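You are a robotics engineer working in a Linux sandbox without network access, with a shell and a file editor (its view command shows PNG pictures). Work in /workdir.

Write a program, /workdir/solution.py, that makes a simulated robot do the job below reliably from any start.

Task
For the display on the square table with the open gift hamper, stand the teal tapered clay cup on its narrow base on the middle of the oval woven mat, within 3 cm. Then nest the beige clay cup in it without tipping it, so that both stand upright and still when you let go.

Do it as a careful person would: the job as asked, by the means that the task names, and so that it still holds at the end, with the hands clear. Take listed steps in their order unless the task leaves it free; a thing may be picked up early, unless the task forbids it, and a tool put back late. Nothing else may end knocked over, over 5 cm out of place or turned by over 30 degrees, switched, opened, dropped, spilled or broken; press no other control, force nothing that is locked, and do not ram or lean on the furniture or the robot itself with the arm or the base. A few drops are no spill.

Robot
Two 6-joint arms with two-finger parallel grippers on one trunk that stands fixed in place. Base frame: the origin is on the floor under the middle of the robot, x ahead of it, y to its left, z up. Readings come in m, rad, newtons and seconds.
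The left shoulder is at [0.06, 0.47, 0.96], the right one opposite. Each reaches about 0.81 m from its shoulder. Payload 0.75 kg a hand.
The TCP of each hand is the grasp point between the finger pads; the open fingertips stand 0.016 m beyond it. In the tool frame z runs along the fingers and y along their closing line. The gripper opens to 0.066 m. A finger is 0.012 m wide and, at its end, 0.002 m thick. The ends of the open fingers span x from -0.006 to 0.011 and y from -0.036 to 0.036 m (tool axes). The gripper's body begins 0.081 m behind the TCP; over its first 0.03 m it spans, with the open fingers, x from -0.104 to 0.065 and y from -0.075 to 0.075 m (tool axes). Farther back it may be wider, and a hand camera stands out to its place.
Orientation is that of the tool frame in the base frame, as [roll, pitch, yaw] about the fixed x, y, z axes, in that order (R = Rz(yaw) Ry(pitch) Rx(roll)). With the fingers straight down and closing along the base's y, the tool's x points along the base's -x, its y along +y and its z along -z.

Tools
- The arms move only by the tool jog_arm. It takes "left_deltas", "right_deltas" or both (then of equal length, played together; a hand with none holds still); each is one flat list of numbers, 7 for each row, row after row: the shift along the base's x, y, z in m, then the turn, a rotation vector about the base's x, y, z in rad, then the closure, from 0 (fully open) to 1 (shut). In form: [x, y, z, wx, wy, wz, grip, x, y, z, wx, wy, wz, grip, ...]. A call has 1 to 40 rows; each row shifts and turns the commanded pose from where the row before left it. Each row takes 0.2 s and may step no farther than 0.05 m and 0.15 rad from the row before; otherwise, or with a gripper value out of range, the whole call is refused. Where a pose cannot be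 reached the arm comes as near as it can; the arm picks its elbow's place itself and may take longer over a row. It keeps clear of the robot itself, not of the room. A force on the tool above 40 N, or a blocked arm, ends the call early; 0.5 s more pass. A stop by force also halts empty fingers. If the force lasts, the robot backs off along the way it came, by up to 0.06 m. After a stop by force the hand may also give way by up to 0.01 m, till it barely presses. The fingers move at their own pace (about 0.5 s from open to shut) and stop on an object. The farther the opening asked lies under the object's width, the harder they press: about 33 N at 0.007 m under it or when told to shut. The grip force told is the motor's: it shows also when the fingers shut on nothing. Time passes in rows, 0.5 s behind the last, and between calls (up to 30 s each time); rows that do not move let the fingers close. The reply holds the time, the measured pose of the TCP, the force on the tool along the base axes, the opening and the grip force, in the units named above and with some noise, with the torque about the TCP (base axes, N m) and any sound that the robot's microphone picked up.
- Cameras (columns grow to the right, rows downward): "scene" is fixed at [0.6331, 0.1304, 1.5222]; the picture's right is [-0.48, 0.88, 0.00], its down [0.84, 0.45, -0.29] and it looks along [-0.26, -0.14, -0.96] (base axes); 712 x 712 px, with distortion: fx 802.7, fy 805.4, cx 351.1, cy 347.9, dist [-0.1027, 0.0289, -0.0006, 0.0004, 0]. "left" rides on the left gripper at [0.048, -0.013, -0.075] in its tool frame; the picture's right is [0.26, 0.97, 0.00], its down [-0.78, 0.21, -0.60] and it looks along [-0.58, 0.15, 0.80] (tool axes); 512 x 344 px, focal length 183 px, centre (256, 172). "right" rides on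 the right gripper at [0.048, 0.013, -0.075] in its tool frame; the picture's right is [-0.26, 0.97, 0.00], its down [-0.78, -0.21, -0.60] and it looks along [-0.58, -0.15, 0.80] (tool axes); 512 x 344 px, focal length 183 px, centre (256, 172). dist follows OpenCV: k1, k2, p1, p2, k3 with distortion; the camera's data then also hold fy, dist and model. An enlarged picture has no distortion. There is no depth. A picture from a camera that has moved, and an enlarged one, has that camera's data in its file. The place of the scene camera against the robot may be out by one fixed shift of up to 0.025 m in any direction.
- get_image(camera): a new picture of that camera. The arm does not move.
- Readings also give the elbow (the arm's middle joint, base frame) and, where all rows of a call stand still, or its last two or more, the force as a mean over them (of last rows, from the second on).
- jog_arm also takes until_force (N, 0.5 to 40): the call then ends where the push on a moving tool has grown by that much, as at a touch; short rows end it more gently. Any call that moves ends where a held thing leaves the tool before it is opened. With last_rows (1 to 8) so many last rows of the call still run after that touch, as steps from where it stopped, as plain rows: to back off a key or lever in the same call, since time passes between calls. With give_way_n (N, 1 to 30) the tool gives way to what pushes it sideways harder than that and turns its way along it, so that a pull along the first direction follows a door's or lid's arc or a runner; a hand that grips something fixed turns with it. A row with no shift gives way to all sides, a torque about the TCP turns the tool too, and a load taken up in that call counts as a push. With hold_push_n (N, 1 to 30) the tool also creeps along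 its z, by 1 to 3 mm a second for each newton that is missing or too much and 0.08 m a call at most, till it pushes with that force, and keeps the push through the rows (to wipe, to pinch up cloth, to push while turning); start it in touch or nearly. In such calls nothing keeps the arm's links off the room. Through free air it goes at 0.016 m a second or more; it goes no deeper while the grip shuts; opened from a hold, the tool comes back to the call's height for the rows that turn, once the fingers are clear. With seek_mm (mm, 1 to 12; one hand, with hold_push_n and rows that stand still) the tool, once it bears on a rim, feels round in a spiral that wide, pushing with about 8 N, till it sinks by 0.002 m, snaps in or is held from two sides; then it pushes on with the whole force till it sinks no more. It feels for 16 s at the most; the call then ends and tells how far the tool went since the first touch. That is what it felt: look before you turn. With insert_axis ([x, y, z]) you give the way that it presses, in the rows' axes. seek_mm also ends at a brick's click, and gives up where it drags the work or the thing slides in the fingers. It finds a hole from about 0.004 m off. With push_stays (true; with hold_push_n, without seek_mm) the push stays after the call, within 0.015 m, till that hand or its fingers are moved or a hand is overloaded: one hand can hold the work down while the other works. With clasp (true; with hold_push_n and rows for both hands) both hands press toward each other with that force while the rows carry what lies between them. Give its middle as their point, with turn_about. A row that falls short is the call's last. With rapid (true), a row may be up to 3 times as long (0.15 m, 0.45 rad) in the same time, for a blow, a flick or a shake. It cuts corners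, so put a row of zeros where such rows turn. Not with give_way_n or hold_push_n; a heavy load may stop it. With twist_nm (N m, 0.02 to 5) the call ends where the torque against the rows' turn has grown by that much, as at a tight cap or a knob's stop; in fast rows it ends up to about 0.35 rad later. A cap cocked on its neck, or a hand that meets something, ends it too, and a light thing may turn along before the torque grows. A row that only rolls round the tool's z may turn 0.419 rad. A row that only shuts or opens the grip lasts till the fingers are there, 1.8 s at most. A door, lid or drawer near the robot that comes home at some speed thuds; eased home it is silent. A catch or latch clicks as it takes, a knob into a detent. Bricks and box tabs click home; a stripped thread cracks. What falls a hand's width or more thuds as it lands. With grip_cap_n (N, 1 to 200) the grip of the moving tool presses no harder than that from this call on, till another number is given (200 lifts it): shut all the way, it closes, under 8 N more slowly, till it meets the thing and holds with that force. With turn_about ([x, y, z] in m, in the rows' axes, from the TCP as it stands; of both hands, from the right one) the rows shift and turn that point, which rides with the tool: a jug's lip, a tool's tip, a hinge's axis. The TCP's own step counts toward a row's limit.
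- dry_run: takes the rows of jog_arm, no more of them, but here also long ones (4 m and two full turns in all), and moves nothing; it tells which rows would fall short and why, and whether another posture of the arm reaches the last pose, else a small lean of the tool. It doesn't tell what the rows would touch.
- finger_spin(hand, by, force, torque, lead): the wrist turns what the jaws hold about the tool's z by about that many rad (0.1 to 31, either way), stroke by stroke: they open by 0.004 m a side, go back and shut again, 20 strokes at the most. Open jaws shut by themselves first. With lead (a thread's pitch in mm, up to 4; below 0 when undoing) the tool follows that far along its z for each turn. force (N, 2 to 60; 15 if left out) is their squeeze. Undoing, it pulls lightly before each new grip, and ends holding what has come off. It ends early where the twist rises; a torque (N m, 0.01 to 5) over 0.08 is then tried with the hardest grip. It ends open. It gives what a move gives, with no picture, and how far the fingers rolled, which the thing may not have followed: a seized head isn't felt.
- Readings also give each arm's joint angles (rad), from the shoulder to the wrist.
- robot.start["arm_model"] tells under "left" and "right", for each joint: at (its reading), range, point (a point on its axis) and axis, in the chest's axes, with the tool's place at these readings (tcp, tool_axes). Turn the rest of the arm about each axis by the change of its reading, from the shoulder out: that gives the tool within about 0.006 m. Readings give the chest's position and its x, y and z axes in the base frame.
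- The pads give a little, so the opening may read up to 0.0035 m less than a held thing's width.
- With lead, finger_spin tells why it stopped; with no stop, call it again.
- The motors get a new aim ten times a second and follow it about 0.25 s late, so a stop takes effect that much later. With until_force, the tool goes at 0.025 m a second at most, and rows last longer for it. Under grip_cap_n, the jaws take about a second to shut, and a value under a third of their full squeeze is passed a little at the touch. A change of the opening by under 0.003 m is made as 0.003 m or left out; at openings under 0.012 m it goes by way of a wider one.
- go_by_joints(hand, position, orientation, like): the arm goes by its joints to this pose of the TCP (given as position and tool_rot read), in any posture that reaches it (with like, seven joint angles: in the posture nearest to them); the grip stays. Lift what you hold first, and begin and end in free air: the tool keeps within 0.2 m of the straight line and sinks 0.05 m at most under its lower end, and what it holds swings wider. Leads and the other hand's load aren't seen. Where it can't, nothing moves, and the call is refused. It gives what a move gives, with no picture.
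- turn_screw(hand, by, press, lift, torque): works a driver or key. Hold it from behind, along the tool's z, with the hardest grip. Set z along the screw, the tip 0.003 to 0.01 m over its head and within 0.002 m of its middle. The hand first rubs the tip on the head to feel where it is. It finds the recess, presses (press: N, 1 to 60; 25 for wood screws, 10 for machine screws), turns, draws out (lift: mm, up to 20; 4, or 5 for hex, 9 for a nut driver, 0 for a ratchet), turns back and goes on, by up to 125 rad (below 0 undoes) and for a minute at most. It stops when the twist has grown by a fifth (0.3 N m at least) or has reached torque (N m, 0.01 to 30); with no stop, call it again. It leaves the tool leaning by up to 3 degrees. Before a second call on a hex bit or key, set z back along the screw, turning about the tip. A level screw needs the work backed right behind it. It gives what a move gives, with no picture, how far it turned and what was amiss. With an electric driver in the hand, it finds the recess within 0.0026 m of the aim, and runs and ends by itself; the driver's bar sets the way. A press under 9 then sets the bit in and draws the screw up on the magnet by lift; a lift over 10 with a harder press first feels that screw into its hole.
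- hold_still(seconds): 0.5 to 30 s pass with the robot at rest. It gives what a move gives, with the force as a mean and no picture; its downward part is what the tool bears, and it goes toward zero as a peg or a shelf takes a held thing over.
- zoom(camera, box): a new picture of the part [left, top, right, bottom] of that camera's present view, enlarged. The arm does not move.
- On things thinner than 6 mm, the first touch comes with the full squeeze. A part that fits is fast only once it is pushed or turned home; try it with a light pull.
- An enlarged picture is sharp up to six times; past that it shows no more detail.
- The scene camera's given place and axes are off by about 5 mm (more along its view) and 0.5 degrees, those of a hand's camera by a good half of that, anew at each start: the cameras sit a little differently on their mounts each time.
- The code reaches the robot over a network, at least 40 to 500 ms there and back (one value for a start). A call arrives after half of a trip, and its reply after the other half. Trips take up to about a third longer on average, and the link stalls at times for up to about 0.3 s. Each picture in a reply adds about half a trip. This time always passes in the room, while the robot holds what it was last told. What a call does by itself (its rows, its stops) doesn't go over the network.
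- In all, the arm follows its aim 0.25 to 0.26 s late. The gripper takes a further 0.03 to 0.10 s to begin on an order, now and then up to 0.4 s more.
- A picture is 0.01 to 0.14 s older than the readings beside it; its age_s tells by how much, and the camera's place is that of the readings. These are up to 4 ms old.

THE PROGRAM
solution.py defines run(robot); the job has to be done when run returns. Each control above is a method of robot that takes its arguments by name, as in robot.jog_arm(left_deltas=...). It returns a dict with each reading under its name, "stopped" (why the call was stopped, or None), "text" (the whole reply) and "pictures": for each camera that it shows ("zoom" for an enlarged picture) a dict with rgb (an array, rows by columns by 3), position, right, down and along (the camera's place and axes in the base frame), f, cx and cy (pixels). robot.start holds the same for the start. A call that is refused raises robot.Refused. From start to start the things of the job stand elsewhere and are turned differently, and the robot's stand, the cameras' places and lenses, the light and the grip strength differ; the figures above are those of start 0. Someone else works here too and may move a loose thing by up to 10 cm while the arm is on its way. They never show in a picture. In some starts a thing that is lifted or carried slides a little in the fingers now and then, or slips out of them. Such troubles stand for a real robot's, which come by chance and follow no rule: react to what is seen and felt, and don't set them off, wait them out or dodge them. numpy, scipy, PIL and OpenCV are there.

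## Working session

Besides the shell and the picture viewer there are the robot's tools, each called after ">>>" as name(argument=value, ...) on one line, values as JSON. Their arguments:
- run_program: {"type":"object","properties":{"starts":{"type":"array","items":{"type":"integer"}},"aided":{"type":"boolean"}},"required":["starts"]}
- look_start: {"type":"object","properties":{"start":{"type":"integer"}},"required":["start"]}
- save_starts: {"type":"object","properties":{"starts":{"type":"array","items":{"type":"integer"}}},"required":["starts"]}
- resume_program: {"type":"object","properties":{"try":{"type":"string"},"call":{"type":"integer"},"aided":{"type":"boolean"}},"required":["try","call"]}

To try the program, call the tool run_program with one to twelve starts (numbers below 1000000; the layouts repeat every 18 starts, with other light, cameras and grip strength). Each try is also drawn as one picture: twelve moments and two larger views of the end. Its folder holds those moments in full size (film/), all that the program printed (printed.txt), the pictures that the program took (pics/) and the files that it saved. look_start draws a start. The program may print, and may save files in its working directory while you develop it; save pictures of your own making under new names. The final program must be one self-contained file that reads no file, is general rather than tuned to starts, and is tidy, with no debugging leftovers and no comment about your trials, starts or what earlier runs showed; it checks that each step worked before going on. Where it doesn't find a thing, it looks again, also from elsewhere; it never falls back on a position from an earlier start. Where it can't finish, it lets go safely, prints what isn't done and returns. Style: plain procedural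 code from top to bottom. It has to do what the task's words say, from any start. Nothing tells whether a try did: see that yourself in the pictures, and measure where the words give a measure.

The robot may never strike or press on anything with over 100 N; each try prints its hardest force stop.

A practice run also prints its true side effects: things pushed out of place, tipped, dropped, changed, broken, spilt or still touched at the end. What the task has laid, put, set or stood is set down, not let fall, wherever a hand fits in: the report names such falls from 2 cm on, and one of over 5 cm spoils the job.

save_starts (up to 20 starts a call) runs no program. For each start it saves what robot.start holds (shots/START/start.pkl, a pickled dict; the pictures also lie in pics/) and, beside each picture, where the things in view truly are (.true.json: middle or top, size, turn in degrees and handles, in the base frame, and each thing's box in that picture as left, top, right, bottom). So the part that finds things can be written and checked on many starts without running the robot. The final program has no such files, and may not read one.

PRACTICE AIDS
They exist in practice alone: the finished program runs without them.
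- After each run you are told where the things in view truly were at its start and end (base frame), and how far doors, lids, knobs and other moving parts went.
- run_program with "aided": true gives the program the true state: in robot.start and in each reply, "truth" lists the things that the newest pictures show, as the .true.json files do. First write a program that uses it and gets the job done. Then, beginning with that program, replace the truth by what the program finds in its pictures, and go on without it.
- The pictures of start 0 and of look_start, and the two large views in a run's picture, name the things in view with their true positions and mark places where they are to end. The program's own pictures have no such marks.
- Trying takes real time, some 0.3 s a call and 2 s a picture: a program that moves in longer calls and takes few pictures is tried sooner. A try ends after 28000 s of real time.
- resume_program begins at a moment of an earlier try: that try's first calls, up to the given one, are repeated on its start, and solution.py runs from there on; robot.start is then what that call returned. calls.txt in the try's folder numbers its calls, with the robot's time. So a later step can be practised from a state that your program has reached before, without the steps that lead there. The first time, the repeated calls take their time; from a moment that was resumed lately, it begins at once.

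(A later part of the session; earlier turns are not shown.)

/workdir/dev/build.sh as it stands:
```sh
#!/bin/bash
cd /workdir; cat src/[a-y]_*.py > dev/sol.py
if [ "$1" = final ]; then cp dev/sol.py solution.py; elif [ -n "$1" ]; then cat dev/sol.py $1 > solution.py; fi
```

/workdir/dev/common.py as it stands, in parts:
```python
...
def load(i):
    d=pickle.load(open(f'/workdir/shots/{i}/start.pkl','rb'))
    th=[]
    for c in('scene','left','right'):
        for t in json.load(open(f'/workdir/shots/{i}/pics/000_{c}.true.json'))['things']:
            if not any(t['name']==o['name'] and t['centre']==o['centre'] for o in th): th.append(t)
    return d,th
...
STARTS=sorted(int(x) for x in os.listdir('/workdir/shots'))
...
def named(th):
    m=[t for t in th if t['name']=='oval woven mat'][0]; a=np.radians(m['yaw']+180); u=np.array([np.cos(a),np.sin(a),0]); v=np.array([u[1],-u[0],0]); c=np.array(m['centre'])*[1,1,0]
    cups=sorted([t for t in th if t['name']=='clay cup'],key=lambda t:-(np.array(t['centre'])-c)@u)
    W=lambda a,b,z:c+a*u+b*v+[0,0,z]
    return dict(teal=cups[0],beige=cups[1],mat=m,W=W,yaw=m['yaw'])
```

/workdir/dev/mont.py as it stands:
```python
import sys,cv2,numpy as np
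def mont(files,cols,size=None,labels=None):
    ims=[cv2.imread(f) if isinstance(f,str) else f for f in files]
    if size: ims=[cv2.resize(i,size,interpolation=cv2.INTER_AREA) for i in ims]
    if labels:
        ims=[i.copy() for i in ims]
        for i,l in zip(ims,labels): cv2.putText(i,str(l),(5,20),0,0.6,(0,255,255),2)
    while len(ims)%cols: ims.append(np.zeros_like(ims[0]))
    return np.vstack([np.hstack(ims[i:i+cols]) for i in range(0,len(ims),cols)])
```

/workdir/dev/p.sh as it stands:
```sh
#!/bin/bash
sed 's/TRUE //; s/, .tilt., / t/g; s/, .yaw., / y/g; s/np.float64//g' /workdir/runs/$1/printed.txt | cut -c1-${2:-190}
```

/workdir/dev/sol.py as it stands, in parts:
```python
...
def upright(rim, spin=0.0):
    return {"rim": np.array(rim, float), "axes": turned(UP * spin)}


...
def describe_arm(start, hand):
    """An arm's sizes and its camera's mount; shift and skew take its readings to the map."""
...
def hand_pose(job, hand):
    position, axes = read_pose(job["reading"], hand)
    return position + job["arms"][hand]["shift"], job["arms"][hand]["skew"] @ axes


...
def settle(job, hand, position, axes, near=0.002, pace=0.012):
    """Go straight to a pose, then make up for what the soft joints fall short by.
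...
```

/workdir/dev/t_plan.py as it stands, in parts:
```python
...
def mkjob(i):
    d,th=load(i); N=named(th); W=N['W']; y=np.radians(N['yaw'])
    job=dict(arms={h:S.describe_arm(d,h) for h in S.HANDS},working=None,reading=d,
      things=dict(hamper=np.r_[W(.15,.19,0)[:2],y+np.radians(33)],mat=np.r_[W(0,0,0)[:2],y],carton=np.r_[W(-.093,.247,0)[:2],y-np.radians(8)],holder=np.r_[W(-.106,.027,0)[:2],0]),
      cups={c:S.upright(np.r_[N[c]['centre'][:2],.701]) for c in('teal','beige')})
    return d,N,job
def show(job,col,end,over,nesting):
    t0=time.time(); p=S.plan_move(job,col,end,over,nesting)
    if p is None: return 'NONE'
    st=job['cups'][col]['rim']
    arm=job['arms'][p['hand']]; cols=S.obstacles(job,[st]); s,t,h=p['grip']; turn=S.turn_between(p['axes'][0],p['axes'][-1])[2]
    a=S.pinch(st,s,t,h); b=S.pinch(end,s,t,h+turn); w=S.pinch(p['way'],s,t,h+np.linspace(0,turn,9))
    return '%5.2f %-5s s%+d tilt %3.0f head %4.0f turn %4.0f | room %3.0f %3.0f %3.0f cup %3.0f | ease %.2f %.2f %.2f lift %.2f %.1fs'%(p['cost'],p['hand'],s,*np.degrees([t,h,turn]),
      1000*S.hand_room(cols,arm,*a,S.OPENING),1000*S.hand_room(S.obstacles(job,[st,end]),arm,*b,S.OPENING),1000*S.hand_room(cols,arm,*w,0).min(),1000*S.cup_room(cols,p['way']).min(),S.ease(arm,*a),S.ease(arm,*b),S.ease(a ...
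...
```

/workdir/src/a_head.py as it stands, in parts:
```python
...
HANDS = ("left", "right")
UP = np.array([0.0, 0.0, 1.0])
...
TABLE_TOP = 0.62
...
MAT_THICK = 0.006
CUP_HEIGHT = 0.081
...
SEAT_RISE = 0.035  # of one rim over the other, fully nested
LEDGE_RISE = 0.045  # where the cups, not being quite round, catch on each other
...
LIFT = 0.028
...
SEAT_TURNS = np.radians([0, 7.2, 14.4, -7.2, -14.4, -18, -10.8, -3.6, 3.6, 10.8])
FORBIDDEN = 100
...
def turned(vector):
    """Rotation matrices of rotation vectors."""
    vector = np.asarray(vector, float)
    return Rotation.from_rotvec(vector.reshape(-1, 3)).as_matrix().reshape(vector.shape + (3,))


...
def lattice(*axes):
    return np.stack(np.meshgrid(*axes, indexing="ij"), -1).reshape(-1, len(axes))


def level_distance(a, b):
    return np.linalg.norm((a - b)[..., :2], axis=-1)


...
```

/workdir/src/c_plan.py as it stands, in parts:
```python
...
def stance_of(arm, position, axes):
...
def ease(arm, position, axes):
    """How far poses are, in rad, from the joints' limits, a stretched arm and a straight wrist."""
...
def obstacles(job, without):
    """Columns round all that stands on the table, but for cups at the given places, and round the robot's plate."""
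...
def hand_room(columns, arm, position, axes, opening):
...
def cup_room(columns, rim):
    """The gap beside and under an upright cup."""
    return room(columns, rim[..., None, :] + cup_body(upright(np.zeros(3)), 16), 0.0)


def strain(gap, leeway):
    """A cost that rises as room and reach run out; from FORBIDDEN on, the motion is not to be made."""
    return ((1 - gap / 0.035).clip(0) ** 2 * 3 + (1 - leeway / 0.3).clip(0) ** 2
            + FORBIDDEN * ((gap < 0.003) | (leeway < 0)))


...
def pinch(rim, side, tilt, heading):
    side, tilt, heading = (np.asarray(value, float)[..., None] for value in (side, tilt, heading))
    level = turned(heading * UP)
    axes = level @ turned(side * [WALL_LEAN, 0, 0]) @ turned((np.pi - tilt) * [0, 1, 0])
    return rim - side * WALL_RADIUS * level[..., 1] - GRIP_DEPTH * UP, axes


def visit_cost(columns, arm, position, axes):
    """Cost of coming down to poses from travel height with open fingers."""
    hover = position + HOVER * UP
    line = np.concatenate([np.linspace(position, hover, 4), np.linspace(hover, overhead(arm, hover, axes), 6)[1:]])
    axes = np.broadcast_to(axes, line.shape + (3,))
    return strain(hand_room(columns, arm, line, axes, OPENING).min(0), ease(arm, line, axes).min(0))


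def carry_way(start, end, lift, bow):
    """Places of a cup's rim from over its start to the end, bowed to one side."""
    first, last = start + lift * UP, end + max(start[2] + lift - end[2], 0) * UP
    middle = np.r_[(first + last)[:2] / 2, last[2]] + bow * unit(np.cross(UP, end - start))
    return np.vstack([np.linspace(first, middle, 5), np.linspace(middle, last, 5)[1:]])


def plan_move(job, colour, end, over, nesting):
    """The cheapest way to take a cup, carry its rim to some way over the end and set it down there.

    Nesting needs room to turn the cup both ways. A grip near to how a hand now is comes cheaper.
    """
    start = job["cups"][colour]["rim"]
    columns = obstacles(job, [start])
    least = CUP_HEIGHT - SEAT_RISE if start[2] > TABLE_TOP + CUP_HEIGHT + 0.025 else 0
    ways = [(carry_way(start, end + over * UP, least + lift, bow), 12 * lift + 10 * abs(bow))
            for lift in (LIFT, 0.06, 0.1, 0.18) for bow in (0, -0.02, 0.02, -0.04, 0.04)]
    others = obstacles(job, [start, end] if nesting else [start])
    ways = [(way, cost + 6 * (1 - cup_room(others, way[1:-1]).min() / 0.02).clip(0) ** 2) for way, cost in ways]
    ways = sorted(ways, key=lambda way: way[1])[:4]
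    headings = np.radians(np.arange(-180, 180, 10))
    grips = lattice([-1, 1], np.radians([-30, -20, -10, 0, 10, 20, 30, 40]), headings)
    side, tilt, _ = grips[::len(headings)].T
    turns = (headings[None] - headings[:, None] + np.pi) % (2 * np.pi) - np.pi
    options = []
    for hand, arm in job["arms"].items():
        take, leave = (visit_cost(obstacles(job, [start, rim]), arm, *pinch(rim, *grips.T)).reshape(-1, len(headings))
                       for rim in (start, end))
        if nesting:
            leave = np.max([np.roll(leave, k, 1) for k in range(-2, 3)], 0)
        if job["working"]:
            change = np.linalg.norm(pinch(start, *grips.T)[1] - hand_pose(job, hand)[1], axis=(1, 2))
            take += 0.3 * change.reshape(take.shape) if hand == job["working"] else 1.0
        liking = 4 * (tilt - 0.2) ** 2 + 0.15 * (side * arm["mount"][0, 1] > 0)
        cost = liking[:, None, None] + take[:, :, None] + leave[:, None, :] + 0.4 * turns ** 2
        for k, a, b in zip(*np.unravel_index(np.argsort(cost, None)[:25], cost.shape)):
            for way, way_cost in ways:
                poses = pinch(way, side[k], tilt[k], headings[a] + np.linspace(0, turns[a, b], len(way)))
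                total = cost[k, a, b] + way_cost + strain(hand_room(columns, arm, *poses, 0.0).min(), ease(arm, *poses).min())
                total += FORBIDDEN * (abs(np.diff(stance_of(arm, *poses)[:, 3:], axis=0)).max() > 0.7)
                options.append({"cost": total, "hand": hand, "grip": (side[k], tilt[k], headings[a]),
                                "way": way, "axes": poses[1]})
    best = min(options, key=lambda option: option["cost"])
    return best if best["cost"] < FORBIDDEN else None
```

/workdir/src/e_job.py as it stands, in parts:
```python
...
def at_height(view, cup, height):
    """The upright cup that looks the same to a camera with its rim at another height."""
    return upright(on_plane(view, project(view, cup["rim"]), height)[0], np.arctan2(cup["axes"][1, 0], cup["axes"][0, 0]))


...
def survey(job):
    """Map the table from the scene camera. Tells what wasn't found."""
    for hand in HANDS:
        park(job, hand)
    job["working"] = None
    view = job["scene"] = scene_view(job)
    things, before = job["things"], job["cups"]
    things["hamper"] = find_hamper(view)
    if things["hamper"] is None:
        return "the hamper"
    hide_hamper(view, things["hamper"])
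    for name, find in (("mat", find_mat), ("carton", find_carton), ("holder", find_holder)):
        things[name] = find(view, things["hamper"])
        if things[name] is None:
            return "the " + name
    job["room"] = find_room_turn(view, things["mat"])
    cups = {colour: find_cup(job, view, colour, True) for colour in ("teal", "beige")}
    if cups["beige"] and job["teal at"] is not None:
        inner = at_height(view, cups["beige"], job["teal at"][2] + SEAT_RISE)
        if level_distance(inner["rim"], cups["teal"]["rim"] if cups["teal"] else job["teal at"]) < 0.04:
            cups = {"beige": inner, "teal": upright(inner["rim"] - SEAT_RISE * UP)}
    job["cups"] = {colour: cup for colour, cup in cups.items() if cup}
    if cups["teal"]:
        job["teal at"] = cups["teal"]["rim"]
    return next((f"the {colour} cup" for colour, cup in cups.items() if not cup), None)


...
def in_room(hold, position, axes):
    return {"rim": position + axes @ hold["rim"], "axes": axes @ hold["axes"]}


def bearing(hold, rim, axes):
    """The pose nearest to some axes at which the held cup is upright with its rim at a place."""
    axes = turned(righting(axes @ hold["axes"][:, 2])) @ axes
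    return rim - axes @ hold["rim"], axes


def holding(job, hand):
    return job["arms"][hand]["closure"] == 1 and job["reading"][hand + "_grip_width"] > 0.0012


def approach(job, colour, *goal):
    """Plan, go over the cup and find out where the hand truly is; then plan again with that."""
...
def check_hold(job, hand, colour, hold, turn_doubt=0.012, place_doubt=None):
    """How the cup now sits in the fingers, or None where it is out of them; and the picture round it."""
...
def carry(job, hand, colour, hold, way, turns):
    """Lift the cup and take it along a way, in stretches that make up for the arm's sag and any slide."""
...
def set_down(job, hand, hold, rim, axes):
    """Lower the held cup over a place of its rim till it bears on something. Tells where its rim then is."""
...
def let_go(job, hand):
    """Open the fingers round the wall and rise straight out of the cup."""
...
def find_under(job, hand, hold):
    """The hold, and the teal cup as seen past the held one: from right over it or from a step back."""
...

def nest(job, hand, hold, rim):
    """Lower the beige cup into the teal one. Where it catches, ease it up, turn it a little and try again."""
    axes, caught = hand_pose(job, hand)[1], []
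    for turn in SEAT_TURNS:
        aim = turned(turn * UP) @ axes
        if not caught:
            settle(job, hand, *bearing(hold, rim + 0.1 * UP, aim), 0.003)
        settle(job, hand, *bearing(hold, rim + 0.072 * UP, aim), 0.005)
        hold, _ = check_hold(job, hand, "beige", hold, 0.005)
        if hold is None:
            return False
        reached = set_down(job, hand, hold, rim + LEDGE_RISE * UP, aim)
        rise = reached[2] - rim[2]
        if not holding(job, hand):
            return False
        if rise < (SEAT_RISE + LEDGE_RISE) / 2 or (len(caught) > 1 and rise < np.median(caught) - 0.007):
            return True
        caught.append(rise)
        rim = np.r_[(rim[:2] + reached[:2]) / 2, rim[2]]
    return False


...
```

```bash
cd /workdir && python3 - <<'EOF'
s=open('src/c_plan.py').read()
a=s.index('def plan_move')
s=s[:a]+'''def plan_move(job, colour, end, over, nesting):
    """The cheapest way to take a cup, carry its rim to some way over the end and set it down there.

    Nesting is easier with room to turn the cup both ways. A grip near to how a hand now is comes cheaper.
    """
    start = job["cups"][colour]["rim"]
    columns = obstacles(job, [start])
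    least = CUP_HEIGHT - SEAT_RISE if start[2] > TABLE_TOP + CUP_HEIGHT + 0.025 and not nesting else 0
    ways = [(carry_way(start, end + over * UP, least + lift, bow), 12 * lift + 10 * abs(bow))
            for lift in (LIFT, 0.06, 0.1, 0.18) for bow in (0, -0.02, 0.02, -0.04, 0.04)]
    others = obstacles(job, [start, end] if nesting else [start])
    ways = [(way, cost + 6 * (1 - cup_room(others, way[1:-1]).min() / 0.02).clip(0) ** 2) for way, cost in ways]
    ways = sorted(ways, key=lambda way: way[1])[:4]
    headings = np.radians(np.arange(-180, 180, 6))
    grips = lattice([-1, 1], np.radians(np.arange(-21, 45, 7)), headings)
    side, tilt, _ = grips[::len(headings)].T
    turns = (headings[None] - headings[:, None] + np.pi) % (2 * np.pi) - np.pi
    options = []
    for hand, arm in job["arms"].items():
        take, leave = (visit_cost(obstacles(job, [start, rim]), arm, *pinch(rim, *grips.T)).reshape(-1, len(headings))
                       for rim in (start, end))
        if nesting:
            leave += 0.5 * np.mean([np.roll(leave, k, 1).clip(max=3) for k in range(-3, 4)], 0)
        if job["working"]:
            change = np.linalg.norm(pinch(start, *grips.T)[1] - hand_pose(job, hand)[1], axis=(1, 2))
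            take += 0.2 * (change.reshape(take.shape) + (change.reshape(take.shape) > 0.2)) if hand == job["working"] else 1.0
        liking = 4 * (tilt - 0.2) ** 2 + 0.15 * (side * arm["mount"][0, 1] > 0)
        cost = liking[:, None, None] + take[:, :, None] + leave[:, None, :] + 0.4 * turns ** 2
        k, a, b = np.unravel_index(np.argsort(cost, None)[:150], cost.shape)
        if cost.min() >= FORBIDDEN:
            continue
        for way, way_cost in ways:
            for lateness in (0.6, 1, 2):
                along = headings[a, None] + turns[a, b, None] * np.linspace(0, 1, len(way)) ** lateness
                poses = pinch(way, side[k, None], tilt[k, None], along)
                total = cost[k, a, b] + way_cost + strain(hand_room(columns, arm, *poses, 0.0).min(1), ease(arm, *poses).min(1))
                total += FORBIDDEN * (abs(np.diff(stance_of(arm, *poses)[..., 3:], axis=1)).max((1, 2)) > 0.7)
                n = np.argmin(total)
                options.append({"cost": total[n], "hand": hand, "grip": (side[k[n]], tilt[k[n]], headings[a[n]]),
                                "way": way, "axes": poses[1][n]})
    return min((option for option in options if option["cost"] < FORBIDDEN), key=lambda option: option["cost"], default=None)
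'''
open('src/c_plan.py','w').write(s)
EOF
dev/build.sh; cd dev; python3 t_plan.py | grep -A0 beige
```

```text
   beige  2.80 right s-1 tilt  14 head   78 turn  -30 | room  26  25  19 cup  20 | ease 0.21 0.13 0.19 lift 0.03 0.7s
--
   beige  4.69 right s-1 tilt  28 head   84 turn  -42 | room  27  23  21 cup  20 | ease 0.17 0.03 0.10 lift 0.03 0.7s
--
   beige  4.78 right s+1 tilt  -7 head -108 turn   36 | room  26  17  27 cup  20 | ease 0.25 0.07 0.08 lift 0.03 0.7s
--
   beige  4.41 right s+1 tilt   7 head  114 turn    0 | room   6  60  12 cup  18 | ease 0.15 0.34 0.19 lift 0.03 0.7s
--
   beige  2.44 right s+1 tilt   0 head  -66 turn   -6 | room  30  25  20 cup  20 | ease 0.38 0.16 0.22 lift 0.03 0.7s
--
   beige  2.66 right s-1 tilt  14 head   78 turn  -30 | room  25  25  20 cup  20 | ease 0.22 0.14 0.21 lift 0.03 0.8s
--
   beige  2.35 left  s+1 tilt  14 head -120 turn   24 | room  21  30  24 cup  20 | ease 0.35 0.09 0.34 lift 0.03 0.8s
--
   beige  4.82 right s+1 tilt  -7 head  -78 turn    6 | room  22  17  22 cup  20 | ease 0.35 0.07 0.09 lift 0.03 0.8s
--
   beige  2.60 right s+1 tilt   0 head  -72 turn    0 | room  26  25  21 cup  20 | ease 0.37 0.15 0.20 lift 0.03 0.7s
--
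   beige  3.61 right s-1 tilt  21 head    0 turn   42 | room  23  27  22 cup  17 | ease 0.24 0.08 0.14 lift 0.06 0.8s
--
   beige  3.79 right s-1 tilt  21 head   72 turn  -30 | room  21  27  18 cup  20 | ease 0.13 0.10 0.18 lift 0.03 0.7s
--
   beige  3.31 right s-1 tilt  28 head   90 turn  -48 | room  23  23  20 cup  20 | ease 0.21 0.17 0.20 lift 0.03 0.8s
--
   beige  2.92 right s+1 tilt   0 head  -72 turn    0 | room  28  25  23 cup  20 | ease 0.35 0.12 0.15 lift 0.03 0.8s
--
   beige  4.02 right s-1 tilt  28 head   90 turn  -48 | room  27  23  20 cup  20 | ease 0.15 0.09 0.14 lift 0.03 0.8s
--
   beige  2.81 right s-1 tilt  21 head  108 turn  -66 | room  23  27  16 cup  20 | ease 0.33 0.16 0.28 lift 0.03 0.8s
--
   beige  2.81 right s+1 tilt   0 head  -66 turn   -6 | room  32  25  19 cup  20 | ease 0.36 0.12 0.16 lift 0.03 0.8s
--
   beige  3.46 right s-1 tilt  28 head   90 turn  -48 | room  28  23  21 cup  20 | ease 0.23 0.10 0.22 lift 0.03 0.8s
--
   beige  4.53 right s-1 tilt  28 head   72 turn  -30 | room  27  23  20 cup  20 | ease 0.10 0.06 0.13 lift 0.03 0.8s
```

```bash
cd /workdir && python3 - <<'EOF'
def sub(path, old, new):
    s=open(path).read(); assert s.count(old)==1,(path,old,s.count(old)); open(path,'w').write(s.replace(old,new))
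sub('src/c_plan.py','''    return ((1 - gap / 0.035).clip(0) ** 2 * 3 + (1 - leeway / 0.3).clip(0) ** 2
''','''    return (3 * (1 - gap / 0.035).clip(0) ** 2 + 8 * (1 - gap / 0.015).clip(0) ** 2 + (1 - leeway / 0.3).clip(0) ** 2
''')
EOF
dev/build.sh; cd dev; cat > t_plan3.py <<'EOF'
from t_plan import *
rng=np.random.default_rng(int(sys.argv[2]))
mode=sys.argv[1]
for n in range(54):
    i=n%18
    d,N,job=mkjob(i); m=np.r_[job['things']['mat'][:2],.707]
    sk=rng.normal(size=3)*np.radians(2.5)
    for a in job['arms'].values():
        a['skew']=S.turned(sk); a['shift']=np.cross(sk,[0,0,-.15])+rng.normal(size=3)*0.003
    col='teal' if mode=='teal' else 'beige'
    if col=='beige': job['cups']['teal']=S.upright(m+np.r_[rng.normal(size=2)*.005,0])
    o=N['W'](0,0,0); u=N['W'](1,0,0)-o; v=N['W'](0,1,0)-o
    if mode!='skew':
        while True:
            a=rng.uniform(0,7); p=job['cups'][col]['rim']+rng.uniform(.04,.1)*np.array([np.cos(a),np.sin(a),0])
            U,V=(p-o)@u,(p-o)@v
            if -.166+.04<U<.286-.04 and -.071+.03<V<.381-.04 and S.cup_room(S.obstacles(job,[job['cups'][col]['rim']]),p)>0.005: break
        job['cups'][col]['rim']=p
    p=job['cups'][col]['rim']
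    r=show(job,'teal',m,S.LIFT,False) if col=='teal' else show(job,'beige',job['cups']['teal']['rim']+[0,0,.035],0.081-.035+.02,True)
    if r=='NONE' or float(r[:5])>5.5: print(i,np.degrees(sk).round(),'uv %.3f %.3f'%((p-o)@u,(p-o)@v),r)
EOF
(python3 t_plan3.py skew 0 > /tmp/a.txt &  python3 t_plan3.py beige 1 > /tmp/b.txt; wait); python3 t_plan3.py teal 2 > /tmp/c.txt; tail -n 30 /tmp/a.txt /tmp/b.txt /tmp/c.txt
```

```text
==> /tmp/a.txt <==
3 [1. 1. 1.] uv -0.115 0.164  6.91 right s+1 tilt  14 head  120 turn    0 | room   8  66  11 cup  20 | ease 0.08 0.43 0.07 lift 0.03 0.8s
7 [2. 0. 5.] uv -0.098 0.162  6.01 right s+1 tilt  35 head  -30 turn  108 | room  20  22  29 cup  20 | ease 0.26 0.09 0.10 lift 0.06 0.9s
3 [-4.  3.  4.] uv -0.115 0.164  5.73 right s-1 tilt  28 head  -96 turn    0 | room   9  77  14 cup  20 | ease 0.06 0.48 0.20 lift 0.06 0.9s
3 [-2.  5. -2.] uv -0.115 0.164 12.25 right s+1 tilt -14 head -114 turn   78 | room   7  25 -13 cup  18 | ease 0.14 0.30 0.29 lift 0.06 0.9s

==> /tmp/b.txt <==
13 [0. 1. 2.] uv -0.052 0.102  5.62 right s-1 tilt  35 head  108 turn  -60 | room  14  18  13 cup  20 | ease 0.22 0.15 0.19 lift 0.03 1.1s
16 [-5. -1.  4.] uv -0.095 0.165  6.47 right s-1 tilt  21 head   66 turn  -12 | room  17  18  17 cup  20 | ease 0.11 0.00 0.06 lift 0.03 1.0s

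==> /tmp/c.txt <==
```

```bash
cd /workdir && python3 - <<'EOF'
s=open('src/e_job.py').read()
a=s.index('def nest(')
s=s[:a]+'''def nest(job, hand, hold, rim, axes):
    """Lower the beige cup into the teal one. Where it catches, ease it up, turn it a little and try again."""
    aims = [turned(turn * UP) @ axes for turn in SEAT_TURNS]
    poses = map(np.array, zip(*[bearing(hold, rim + SEAT_RISE * UP, aim) for aim in aims]))
    costs = visit_cost(obstacles(job, [rim]), job["arms"][hand], *poses)
    caught = []
    for aim in (aim for aim, cost in zip(aims, costs) if cost <= max(costs[0], 2)):
        settle(job, hand, *bearing(hold, rim + 0.072 * UP, aim), 0.005)
        hold, _ = check_hold(job, hand, "beige", hold, 0.005)
        if hold is None:
            return False
        reached = set_down(job, hand, hold, rim + LEDGE_RISE * UP, aim)
        rise = reached[2] - rim[2]
        if not holding(job, hand):
            return False
        if rise < (SEAT_RISE + LEDGE_RISE) / 2 or (len(caught) > 1 and rise < np.median(caught) - 0.007):
            return True
        caught.append(rise)
        rim = np.r_[(rim[:2] + reached[:2]) / 2, rim[2]]
    return False


def move_cup(job, colour, end, nesting):
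    """Take a cup and stand it with its rim at the end, or nest it there; failing that, put it back."""
    plan = approach(job, colour, end, CUP_HEIGHT - SEAT_RISE + 0.02 if nesting else LIFT, nesting)
    if plan is None:
        return
    hand = plan["hand"]
    hold, arrived = take(job, colour, plan), False
    if hold:
        job["seated"] = False
        hold, arrived = carry(job, hand, colour, hold, plan["way"], plan["axes"])
    if arrived and nesting:
        hold, teal = find_under(job, hand, hold)
        arrived = bool(teal)
        if arrived:
            settle(job, hand, *bearing(hold, teal["rim"] + 0.1 * UP, plan["axes"][-1]), 0.003)
            job["seated"] = nest(job, hand, hold, teal["rim"], plan["axes"][-1])
    elif arrived:
        set_down(job, hand, hold, end, plan["axes"][-1])
    if hold and not arrived:
        back = np.argmin(np.linalg.norm(plan["way"] - in_room(hold, *hand_pose(job, hand))["rim"], axis=1))
        steps = np.linspace(back, 0, 9).round().astype(int)
        hold, _ = carry(job, hand, colour, hold, plan["way"][steps], plan["axes"][steps])
        if hold:
            set_down(job, hand, hold, plan["start"], plan["axes"][0])
    let_go(job, hand)


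def seat_again(job):
    """Take the beige cup where it has caught in the teal one, with the hand that can turn it best."""
    plan = approach(job, "beige", job["cups"]["beige"]["rim"], LIFT, True)
    if plan:
        hold = take(job, "beige", plan)
        job["seated"] = bool(hold) and nest(job, plan["hand"], hold, plan["start"] - LEDGE_RISE * UP, plan["axes"][-1])
        let_go(job, plan["hand"])


# ---------------------------------------------------------------- the job

def work(job):
    """Look at the table and do the next thing that it lacks, till it is right. Tells what isn't done."""
    lacking, aside, seatings = None, None, 0
    for _ in range(12):
        missing = survey(job)
        if missing:
            lacking = missing + " was not found"
            continue
        teal, beige = job["cups"]["teal"]["rim"], job["cups"]["beige"]["rim"]
        middle = np.r_[job["things"]["mat"][:2], TABLE_TOP + MAT_THICK + CUP_HEIGHT]
        nested = level_distance(teal, beige) < 0.01
        aside = beige if aside is None else aside
        if level_distance(teal, middle) > (0.024 if nested else 0.016):
            lacking = "the teal cup is not on the middle of the mat"
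            if nested or level_distance(beige, middle) < 0.09:
                move_cup(job, "beige", aside, False)
            else:
                move_cup(job, "teal", middle, False)
        elif not nested:
            lacking = "the beige cup is not nested in the teal one"
            move_cup(job, "beige", teal + SEAT_RISE * UP, True)
        elif job["seated"]:
            return None
        else:
            lacking = "the beige cup is in the teal one, but may not be fully seated"
            seatings += 1
            if seatings > 3:
                break
            seat_again(job)
    return lacking


def run(robot):
    job = {"robot": robot, "reading": robot.start, "things": {}, "cups": {}, "teal at": None, "seated": False,
           "working": None, "arms": {hand: describe_arm(robot.start, hand) for hand in HANDS}}
    lacking = work(job)
    print("Not done: " + lacking if lacking else "Done: the cups stand nested on the middle of the mat.")
'''
s=s.replace('''job["teal at"][2] + SEAT_RISE)''','''job["teal at"][2] + rise)''').replace('''upright(inner["rim"] - SEAT_RISE * UP)''','''upright(inner["rim"] - rise * UP)''')
s=s.replace('''        inner = at_height(''','''        rise = SEAT_RISE if job["seated"] else LEDGE_RISE
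        inner = at_height(''')
s=s.replace("    things, before = job[\"things\"], job[\"cups\"]\n","    things = job[\"things\"]\n")
open('src/e_job.py','w').write(s)
EOF
dev/build.sh dev/shim.py
```

```text
(no output)
```

>>> run_program(starts=[1,3], aided=true)

```text
start 1: the program ran to its end; ended at 268 s after 247 calls; force stops 0; side effects: none; picture: runs/011_start1/film.png
truly, at the start (base frame, m): clay cup middle [0.62, 0.214, 0.661], turned -135.0 degrees; oval woven mat middle [0.476, 0.045, 0.623], turned -135.0 degrees; clay cup middle [0.496, -0.158, 0.661], turned -49.0 degrees; agarbatti stick middle [0.426, -0.043, 0.712], turned -135.0 degrees; incense holder middle [0.42, -0.05, 0.641], turned -135.0 degrees; incense box middle [0.585, -0.196, 0.737], turned -143.0 degrees; snack jar middle [0.647, -0.068, 0.726], turned -146.0 degrees; snack jar middle [0.678, 0.135, 0.717], turned -170.0 degrees; snack jar middle [0.664, 0.058, 0.718], turned -162.0 degrees; spice jar middle [0.703, -0.022, 0.725], turned -154.0 degrees
truly, at the end (base frame, m): clay cup middle [0.485, 0.045, 0.667], turned -154.0 degrees; oval woven mat middle [0.476, 0.044, 0.623], turned -135.0 degrees; clay cup middle [0.485, 0.045, 0.701], turned -10.0 degrees; agarbatti stick middle [0.426, -0.043, 0.712], turned -135.0 degrees
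50/33N 
#235 252.1s l 1 rows d=[ -0.   0. -11.] -> [0.4508, 0.0397, 0.7704] err mm [ 1.3  0.1 11.2] deg [-0.6 -0.4 -0.2] F [-5.5, 5.9, 3.2] w 0.0050/33N 
#236 252.8s l 1 rows d=[ -1.  -0. -11.] -> [0.4495, 0.042, 0.7591] err mm [ 0.   2.4 -0.1] deg [0.1 0.  0.5] F [-11.8, 13.1, 3.6] w 0.0050/33N 
#237 256.3s l 30 rows d=[  0.   0. -36.] -> [0.4487, 0.0405, 0.745] err mm [-0.8 -1.5 21.9] deg [ 0.2  0.1 -0. ] F [-1.4, 2.3, -1.2] w 0.0050/33N stopped in row 15 (left hand): the force on the tool changed by as much as was asked; the commanded pose now lies on the row's line, as far along as the tool got
#238 get_image left TRUE [([0.485, 0.045, 0.668], 'tilt', 0, 'yaw', -154.0), ([0.486, 0.045, 0.706], 'tilt', 1, 'yaw', -11.0)]
    SETDOWN off [-0.8  1.1 -5.2] true [([0.485, 0.045, 0.668], 0, -154.0), ([0.486, 0.045, 0.706], 1, -11.0)]
#239 257.6s l 2 rows d=[0. 0. 0.] -> [0.4488, 0.0404, 0.7451] err mm [ 0.1 -0.1  0.1] deg [ 0.  0. -0.] F [-8.7, 8.4, 0.1] w 0.0299/0N 
#240 259.0s l 4 rows d=[-0.  0. 50.] -> [0.4451, 0.0435, 0.7785] err mm [ -3.6   3.  -16.5] deg [ 1.1  1.2 -0.1] F [-0.9, 1.1, -8.4] w 0.0299/0N 
#241 260.0s l 2 rows d=[ 4. -3. 17.] -> [0.4493, 0.0396, 0.7937] err mm [ 0.6 -0.9 -1.3] deg [ 0.4  0.2 -0.2] F [-0.9, 2.0, -8.7] w 0.0299/0N 
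#242 261.2s l 2 rows d=[0. 0. 0.] -> [0.4493, 0.0391, 0.7955] err mm [ 0.  -0.5  1.8] deg [-0.1  0.1 -0. ] F [2.3, -3.3, -8.2] w 0.0439/0N 
#243 265.3s l 18 rows d=[-313.  145.  185.] -> [0.1434, 0.1783, 1.002] err mm [ 7.2 -5.8 21.1] deg [ 0.1 -2.4  0.1] F [1.2, -1.0, -8.8] w 0.0439/0N 
#244 get_image scene TRUE [([0.485, 0.045, 0.667], 'tilt', 0, 'yaw', -154.0), ([0.485, 0.045, 0.701], 'tilt', 0, 'yaw', -10.0)]
#245 zoom scene TRUE [([0.485, 0.045, 0.667], 'tilt', 0, 'yaw', -154.0), ([0.485, 0.045, 0.701], 'tilt', 0, 'yaw', -10.0)]
    spot teal NONE
#246 zoom scene TRUE [([0.485, 0.045, 0.667], 'tilt', 0, 'yaw', -154.0), ([0.485, 0.045, 0.701], 'tilt', 0, 'yaw', -10.0)]
    spot teal NONE
#247 zoom scene TRUE [([0.485, 0.045, 0.667], 'tilt', 0, 'yaw', -154.0), ([0.485, 0.045, 0.701], 'tilt', 0, 'yaw', -10.0)]
    spot beige rim [0.49   0.0401 0.7551] moved [14.8  0.8 39.1] tilt [ 1.5 -0.3] spin -122 val 0.88 seen 1.00 sharp 1.18 tint 0.50
    survey {'hamper': [0.719, 0.01, 4.501], 'mat': [0.482, 0.039, 0.73], 'carton': [0.586, -0.203, 0.662], 'holder': [0.421, -0.055, 0.0]} {'beige': [0.487, 0.039, 0.742], 'teal': [0.487, 0.039, 0.707]} room 45.1
Done: the cups stand nested on the middle of the mat.
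cpu 41.2

start 3: the program ran to its end; ended at 194 s after 167 calls; force stops 0; side effects: none; picture: runs/011_start3/film.png
truly, at the start (base frame, m): clay cup middle [0.54, -0.492, 0.661], turned -180.0 degrees; oval woven mat middle [0.318, -0.51, 0.623], turned 180.0 degrees; clay cup middle [0.203, -0.674, 0.661], turned 9.0 degrees; agarbatti stick middle [0.221, -0.537, 0.712], turned -180.0 degrees; snack jar middle [0.46, -0.633, 0.718], turned 153.0 degrees; snack jar middle [0.525, -0.589, 0.717], turned 145.0 degrees; incense box middle [0.491, -0.699, 0.756], turned -160.0 degrees; snack jar middle [0.546, -0.659, 0.736], turned 137.0 degrees; snack jar middle [0.359, -0.711, 0.726], turned 169.0 degrees; spice jar middle [0.432, -0.718, 0.725], turned 161.0 degrees; incense holder middle [0.212, -0.537, 0.641], turned 180.0 degrees; hamper insert middle [0.453, -0.677, 0.654], turned -147.0 degrees; hamper lid middle [0.517, -0.776, 0.763], turned -147.0 degrees; hamper box middle [0.468, -0.7, 0.672], turned -147.0 degrees; incense box middle [0.225, -0.757, 0.737], turned 172.0 degrees
truly, at the end (base frame, m): clay cup middle [0.325, -0.509, 0.667], turned 162.0 degrees; oval woven mat middle [0.318, -0.51, 0.623], turned -180.0 degrees; clay cup middle [0.325, -0.509, 0.701], turned 18.0 degrees; agarbatti stick middle [0.221, -0.537, 0.712], turned -180.0 degrees
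3N 
#155 175.3s r 1 rows d=[ 0. -0. -4.] -> [0.3557, -0.496, 0.7527] err mm [ 2.3 -0.2  3.5] deg [-0.2 -0.9  0.2] F [-12.0, 1.9, 2.7] w 0.0032/33N 
#156 176.1s r 1 rows d=[-2.  0. -4.] -> [0.3543, -0.4958, 0.7496] err mm [ 0.9 -0.   0.4] deg [-0.1 -0.4 -0.1] F [-10.0, 1.1, 3.5] w 0.0032/33N 
#157 176.9s r 1 rows d=[-1.  0. -9.] -> [0.3519, -0.4957, 0.7408] err mm [-1.5  0.1  0.6] deg [-0.   0.6 -0.1] F [-11.0, 2.3, 6.0] w 0.0032/33N 
#158 180.5s r 30 rows d=[  0.   0. -36.] -> [0.353, -0.496, 0.7267] err mm [ 1.1 -0.3 21.9] deg [-0.1 -0.3  0. ] F [-3.6, 2.0, 0.0] w 0.0032/32N stopped in row 15 (right hand): the force on the tool changed by as much as was asked; the commanded pose now lies on the row's line, as far along as the tool got
#159 get_image right TRUE [([0.325, -0.51, 0.668], 'tilt', 1, 'yaw', 162.0), ([0.325, -0.51, 0.701], 'tilt', 1, 'yaw', 18.0)]
    SETDOWN off [-0.3 -0.2 -4.3] true [([0.325, -0.51, 0.668], 1, 162.0), ([0.325, -0.51, 0.701], 1, 18.0)]
#160 181.9s r 2 rows d=[0. 0. 0.] -> [0.353, -0.4965, 0.7268] err mm [ 0.  -0.5  0.1] deg [ 0.  -0.   0.1] F [-5.1, 1.5, -0.2] w 0.0303/0N 
#161 183.3s r 4 rows d=[ 0.  1. 50.] -> [0.3504, -0.496, 0.7705] err mm [-2.6  0.  -6.2] deg [ 0.2  1.2 -0. ] F [1.5, 0.6, -9.9] w 0.0303/0N 
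#162 184.9s r 2 rows d=[0. 0. 0.] -> [0.3499, -0.4958, 0.771] err mm [-0.5  0.2  0.5] deg [0.1 0.2 0. ] F [1.7, 0.9, -10.2] w 0.0443/0N 
#163 190.7s r 26 rows d=[-214.  312.  210.] -> [0.1436, -0.1891, 0.9776] err mm [ 7.3 -5.3 -3.2] deg [-3.9 -0.9 -0.1] F [0.5, -0.8, -9.4] w 0.0443/0N 
#164 get_image scene TRUE [([0.325, -0.509, 0.667], 'tilt', 0, 'yaw', 162.0), ([0.325, -0.509, 0.701], 'tilt', 0, 'yaw', 18.0)]
#165 zoom scene TRUE [([0.325, -0.509, 0.667], 'tilt', 0, 'yaw', 162.0), ([0.325, -0.509, 0.701], 'tilt', 0, 'yaw', 18.0)]
    spot teal NONE
#166 zoom scene TRUE [([0.325, -0.509, 0.667], 'tilt', 0, 'yaw', 162.0), ([0.325, -0.509, 0.701], 'tilt', 0, 'yaw', 18.0)]
    spot teal NONE
#167 zoom scene TRUE [([0.325, -0.509, 0.667], 'tilt', 0, 'yaw', 162.0), ([0.325, -0.509, 0.701], 'tilt', 0, 'yaw', 18.0)]
    spot beige rim [ 0.3216 -0.5106  0.725 ] moved [-4.2  3.4  9. ] tilt [-1. -1.] spin -6 val 0.81 seen 1.00 sharp 1.11 tint 0.62
    survey {'hamper': [0.457, -0.689, 3.709], 'mat': [0.312, -0.499, -0.041], 'carton': [0.216, -0.749, -0.146], 'holder': [0.205, -0.529, 0.0]} {'beige': [0.317, -0.503, 0.742], 'teal': [0.317, -0.503, 0.707]} room -0.5
Done: the cups stand nested on the middle of the mat.
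cpu 28.0
```

```bash
cd /workdir && grep -E "plan|SETDOWN|survey|NONE|stopped in row [0-9]+ \((left|right) hand\): the (force on the tool p|[^f])" runs/011_start1/printed.txt | sed 's/np.float64//g' | cut -c1-200; echo; grep -E "plan|SETDOWN|NONE" runs/011_start3/printed.txt | sed 's/np.float64//g'| cut -c1-200; dev/p.sh 011_start1 200 | grep -B12 -A3 "spot teal rim" | sed -n '/^#\(9[0-9]\|1[0-2][0-9]\)/,$p' | grep -E "spot|get_image|look" | tail -12
```

```text
    survey {'hamper': [0.72, 0.01, 4.502], 'mat': [0.482, 0.041, 0.728], 'carton': [0.586, -0.203, 0.659], 'holder': [0.421, -0.055, 0.0]} {'teal': [0.623, 0.209, 0.701], 'beige': [0.496, -0.164, 0.70
    plan teal ('cost 1.36', 'left', (-1.0), array([21.,  6.]), 'turn -6', [[0.623, 0.209, 0.729], [0.522, 0.151, 0.735], [0.482, 0.041, 0.735]])
    plan teal ('cost 1.33', 'left', (-1.0), array([21.,  6.]), 'turn -6', [[0.623, 0.209, 0.729], [0.537, 0.138, 0.735], [0.482, 0.041, 0.735]])
    SETDOWN off [-0.8  0.4  5.2] true [([0.488, 0.044, 0.668], 1, -148.0), ([0.496, -0.158, 0.661], 0, -49.0)]
    survey {'hamper': [0.719, 0.01, 4.502], 'mat': [0.482, 0.04, 0.732], 'carton': [0.586, -0.203, 0.656], 'holder': [0.421, -0.055, 0.0]} {'teal': [0.489, 0.038, 0.707], 'beige': [0.496, -0.164, 0.70
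    plan beige ('cost 4.52', 'right', (-1.0), array([35., 78.]), 'turn -42', [[0.496, -0.164, 0.729], [0.533, -0.061, 0.808], [0.489, 0.038, 0.808]])
    plan beige ('cost 5.63', 'right', (-1.0), array([35., 78.]), 'turn -36', [[0.496, -0.164, 0.729], [0.533, -0.061, 0.808], [0.489, 0.038, 0.808]])
    survey {'hamper': [0.719, 0.01, 4.501], 'mat': [0.482, 0.04, 0.735], 'carton': [0.586, -0.202, 0.66], 'holder': [0.421, -0.055, 0.0]} {'teal': [0.489, 0.038, 0.707], 'beige': [0.549, -0.137, 0.701
    plan beige ('cost 7.86', 'right', (-1.0), array([28., 12.]), 'turn 36', [[0.549, -0.137, 0.761], [0.519, -0.049, 0.808], [0.489, 0.038, 0.808]])
    plan beige ('cost 9.58', 'right', (-1.0), array([35., 12.]), 'turn 30', [[0.549, -0.137, 0.761], [0.5, -0.056, 0.808], [0.489, 0.038, 0.808]])
    plan beige ('cost 9.34', 'right', (-1.0), array([35., 12.]), 'turn 30', [[0.549, -0.137, 0.761], [0.5, -0.056, 0.808], [0.489, 0.038, 0.808]])
    SETDOWN off [-3.  -2.6  0.7] true [([0.488, 0.042, 0.668], 2, -148.0), ([0.488, 0.039, 0.713], 0, -16.0)]
    SETDOWN off [-1.7 -1.9  4.8] true [([0.487, 0.041, 0.668], 2, -149.0), ([0.486, 0.039, 0.717], 1, -23.0)]
    SETDOWN off [-1.2 -0.   0.6] true [([0.487, 0.041, 0.668], 1, -147.0), ([0.486, 0.04, 0.713], 1, -19.0)]
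    spot teal NONE
    spot teal NONE
    survey {'hamper': [0.719, 0.01, 4.501], 'mat': [0.482, 0.04, 0.734], 'carton': [0.586, -0.203, 0.661], 'holder': [0.421, -0.055, 0.0]} {'beige': [0.489, 0.036, 0.752], 'teal': [0.489, 0.036, 0.707
    plan beige ('cost 0.35', 'left', (1.0), array([ 14., -96.]), 'turn 0', [[0.489, 0.036, 0.78], [0.489, 0.036, 0.78], [0.489, 0.036, 0.78]])
    plan beige ('cost 0.39', 'left', (1.0), array([ 14., -96.]), 'turn 0', [[0.489, 0.036, 0.78], [0.489, 0.036, 0.78], [0.489, 0.036, 0.78]])
    SETDOWN off [ 0.9 -0.6 -0.3] true [([0.487, 0.042, 0.667], 0, -145.0), ([0.488, 0.042, 0.712], 1, -15.0)]
    SETDOWN off [-1.3  1.8  1.2] true [([0.485, 0.047, 0.668], 2, -142.0), ([0.486, 0.045, 0.712], 1, -8.0)]
    SETDOWN off [-1.4  0.6  1.7] true [([0.485, 0.047, 0.668], 1, -143.0), ([0.487, 0.046, 0.712], 0, -1.0)]
    SETDOWN off [ 0.2 -0.5  3.1] true [([0.486, 0.045, 0.668], 2, -152.0), ([0.486, 0.042, 0.715], 1, -22.0)]
    SETDOWN off [-0.2 -0.1  7.6] true [([0.485, 0.044, 0.668], 1, -153.0), ([0.485, 0.041, 0.719], 1, -30.0)]
    SETDOWN off [-1.4  0.8  2.9] true [([0.484, 0.044, 0.668], 1, -153.0), ([0.483, 0.042, 0.715], 2, -34.0)]
    SETDOWN off [0.1 0.1 4. ] true [([0.485, 0.044, 0.668], 1, -153.0), ([0.485, 0.043, 0.716], 1, -26.0)]
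    SETDOWN off [-0.1  0.1  3.8] true [([0.485, 0.044, 0.668], 1, -153.0), ([0.486, 0.043, 0.715], 1, -19.0)]
    SETDOWN off [-0.8  1.1 -5.2] true [([0.485, 0.045, 0.668], 0, -154.0), ([0.486, 0.045, 0.706], 1, -11.0)]
    spot teal NONE
    spot teal NONE
    survey {'hamper': [0.719, 0.01, 4.501], 'mat': [0.482, 0.039, 0.73], 'carton': [0.586, -0.203, 0.662], 'holder': [0.421, -0.055, 0.0]} {'beige': [0.487, 0.039, 0.742], 'teal': [0.487, 0.039, 0.707

    plan teal ('cost 0.95', 'right', (-1.0), array([ 14., -78.]), 'turn -18', [[0.534, -0.485, 0.729], [0.421, -0.452, 0.735], [0.313, -0.5, 0.735]])
    plan teal ('cost 1.10', 'right', (-1.0), array([ 21., -78.]), 'turn -24', [[0.534, -0.485, 0.729], [0.421, -0.452, 0.735], [0.313, -0.5, 0.735]])
    plan teal ('cost 1.08', 'right', (-1.0), array([ 21., -78.]), 'turn -24', [[0.534, -0.485, 0.729], [0.421, -0.452, 0.735], [0.313, -0.5, 0.735]])
    SETDOWN off [-2.4 -0.8 -5.1] true [([0.329, -0.514, 0.668], 3, 166.0), ([0.203, -0.674, 0.661], 0, 9.0)]
    plan beige ('cost 11.64', 'right', (1.0), array([  7., 108.]), 'turn 0', [[0.193, -0.666, 0.729], [0.259, -0.586, 0.808], [0.324, -0.506, 0.808]])
    plan beige ('cost 11.66', 'right', (1.0), array([  7., 108.]), 'turn 6', [[0.193, -0.666, 0.729], [0.259, -0.586, 0.808], [0.324, -0.506, 0.808]])
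    SETDOWN off [-2.6 -0.4  8.4] true [([0.329, -0.512, 0.669], 3, 166.0), ([0.327, -0.509, 0.713], 2, 9.0)]
    SETDOWN off [-1.5  0.3  3.8] true [([0.329, -0.512, 0.668], 3, 165.0), ([0.327, -0.509, 0.71], 2, 15.0)]
    SETDOWN off [-2.4  0.4  1.1] true [([0.329, -0.512, 0.668], 3, 167.0), ([0.327, -0.51, 0.708], 2, 23.0)]
    SETDOWN off [ 1.4 -1.3  9. ] true [([0.328, -0.511, 0.668], 3, 163.0), ([0.328, -0.509, 0.713], 3, 1.0)]
    SETDOWN off [-1.2  1.1  8.8] true [([0.326, -0.51, 0.669], 4, 161.0), ([0.324, -0.506, 0.713], 2, -7.0)]
    SETDOWN off [-1.4  0.4  6.8] true [([0.325, -0.509, 0.669], 4, 162.0), ([0.323, -0.506, 0.711], 2, -10.0)]
    SETDOWN off [-0.2 -0.9  7.6] true [([0.325, -0.509, 0.668], 1, 164.0), ([0.325, -0.508, 0.712], 2, -3.0)]
    SETDOWN off [-0.7 -0.4  7.9] true [([0.325, -0.509, 0.667], 0, 165.0), ([0.325, -0.508, 0.712], 2, 4.0)]
    SETDOWN off [-1.6  0.4  6.4] true [([0.324, -0.509, 0.667], 0, 166.0), ([0.324, -0.509, 0.711], 2, 11.0)]
    SETDOWN off [-0.3 -0.2 -4.3] true [([0.325, -0.51, 0.668], 1, 162.0), ([0.325, -0.51, 0.701], 1, 18.0)]
    spot teal NONE
    spot teal NONE
```

View /workdir/runs/011_start1/film.png

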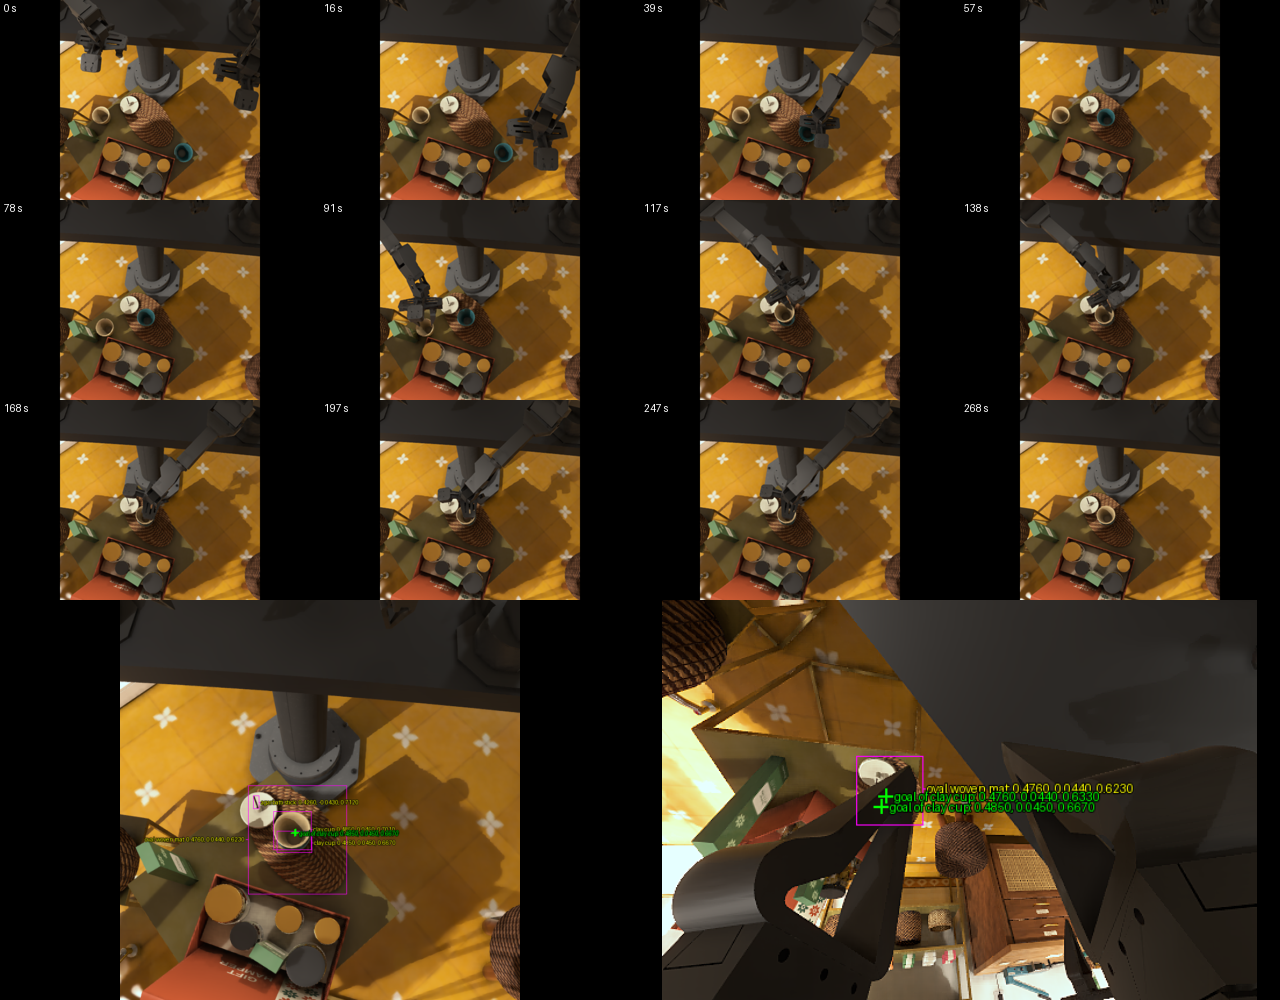

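```bash
cd /workdir/dev && cat > t_rise.py <<'EOF'
from common import *
import sol as S
np.set_printoptions(suppress=True,linewidth=200,precision=3)
angs=[]
for i in STARTS:
    d,th=load(i); N=named(th); v=np.array(d['pictures']['scene']['position'])-np.r_[N['mat']['centre'][:2],.742]; angs.append(np.degrees(np.arctan2(np.hypot(*v[:2]),v[2])))
print(np.round(angs,0))
ims=[]
for run in sys.argv[1:]:
    L=pickle.load(open(f'/workdir/runs/{run}/log.pkl','rb'))
    for j,(n,name,k,r) in enumerate(L):
        if name=='zoom' and L[j+1][1]=='spot' and L[j+1][2]['colour']=='beige' and L[j+1][3]:
            t=sorted([t for t in r['truth'] if t['name']=='clay cup'],key=lambda t:t['centre'][2])
            if len(t)==2 and t[1]['centre'][2]>.69:
                print(run,n,[(x['centre'],x['tilt']) for x in t]); ims.append(cv2.resize(r['pictures']['zoom']['rgb'],(400,400))[...,::-1])
cv2.imwrite('view/z.png' if os.path.exists('view') else '/workdir/view/z.png',np.hstack(ims))
EOF
python3 t_rise.py 011_start1 011_start3
```

```text
[16. 14. 19. 27. 13. 15. 15. 13. 13.  9.  9.  4.  3. 19. 15. 22.  9. 13.  9. 18. 20.  2. 21. 19.  4. 20. 28.  7. 12. 15.  6. 16. 17. 21. 12. 13. 21. 10. 14. 16.  9.  6.  2. 20. 10. 16. 12. 16. 18.
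 16. 16. 15. 13. 17. 20. 12. 16. 23.]
011_start1 130 [([0.487, 0.041, 0.667], 0), ([0.487, 0.041, 0.712], 2)]
011_start1 247 [([0.485, 0.045, 0.667], 0), ([0.485, 0.045, 0.701], 0)]
011_start3 167 [([0.325, -0.509, 0.667], 0), ([0.325, -0.509, 0.701], 0)]
```

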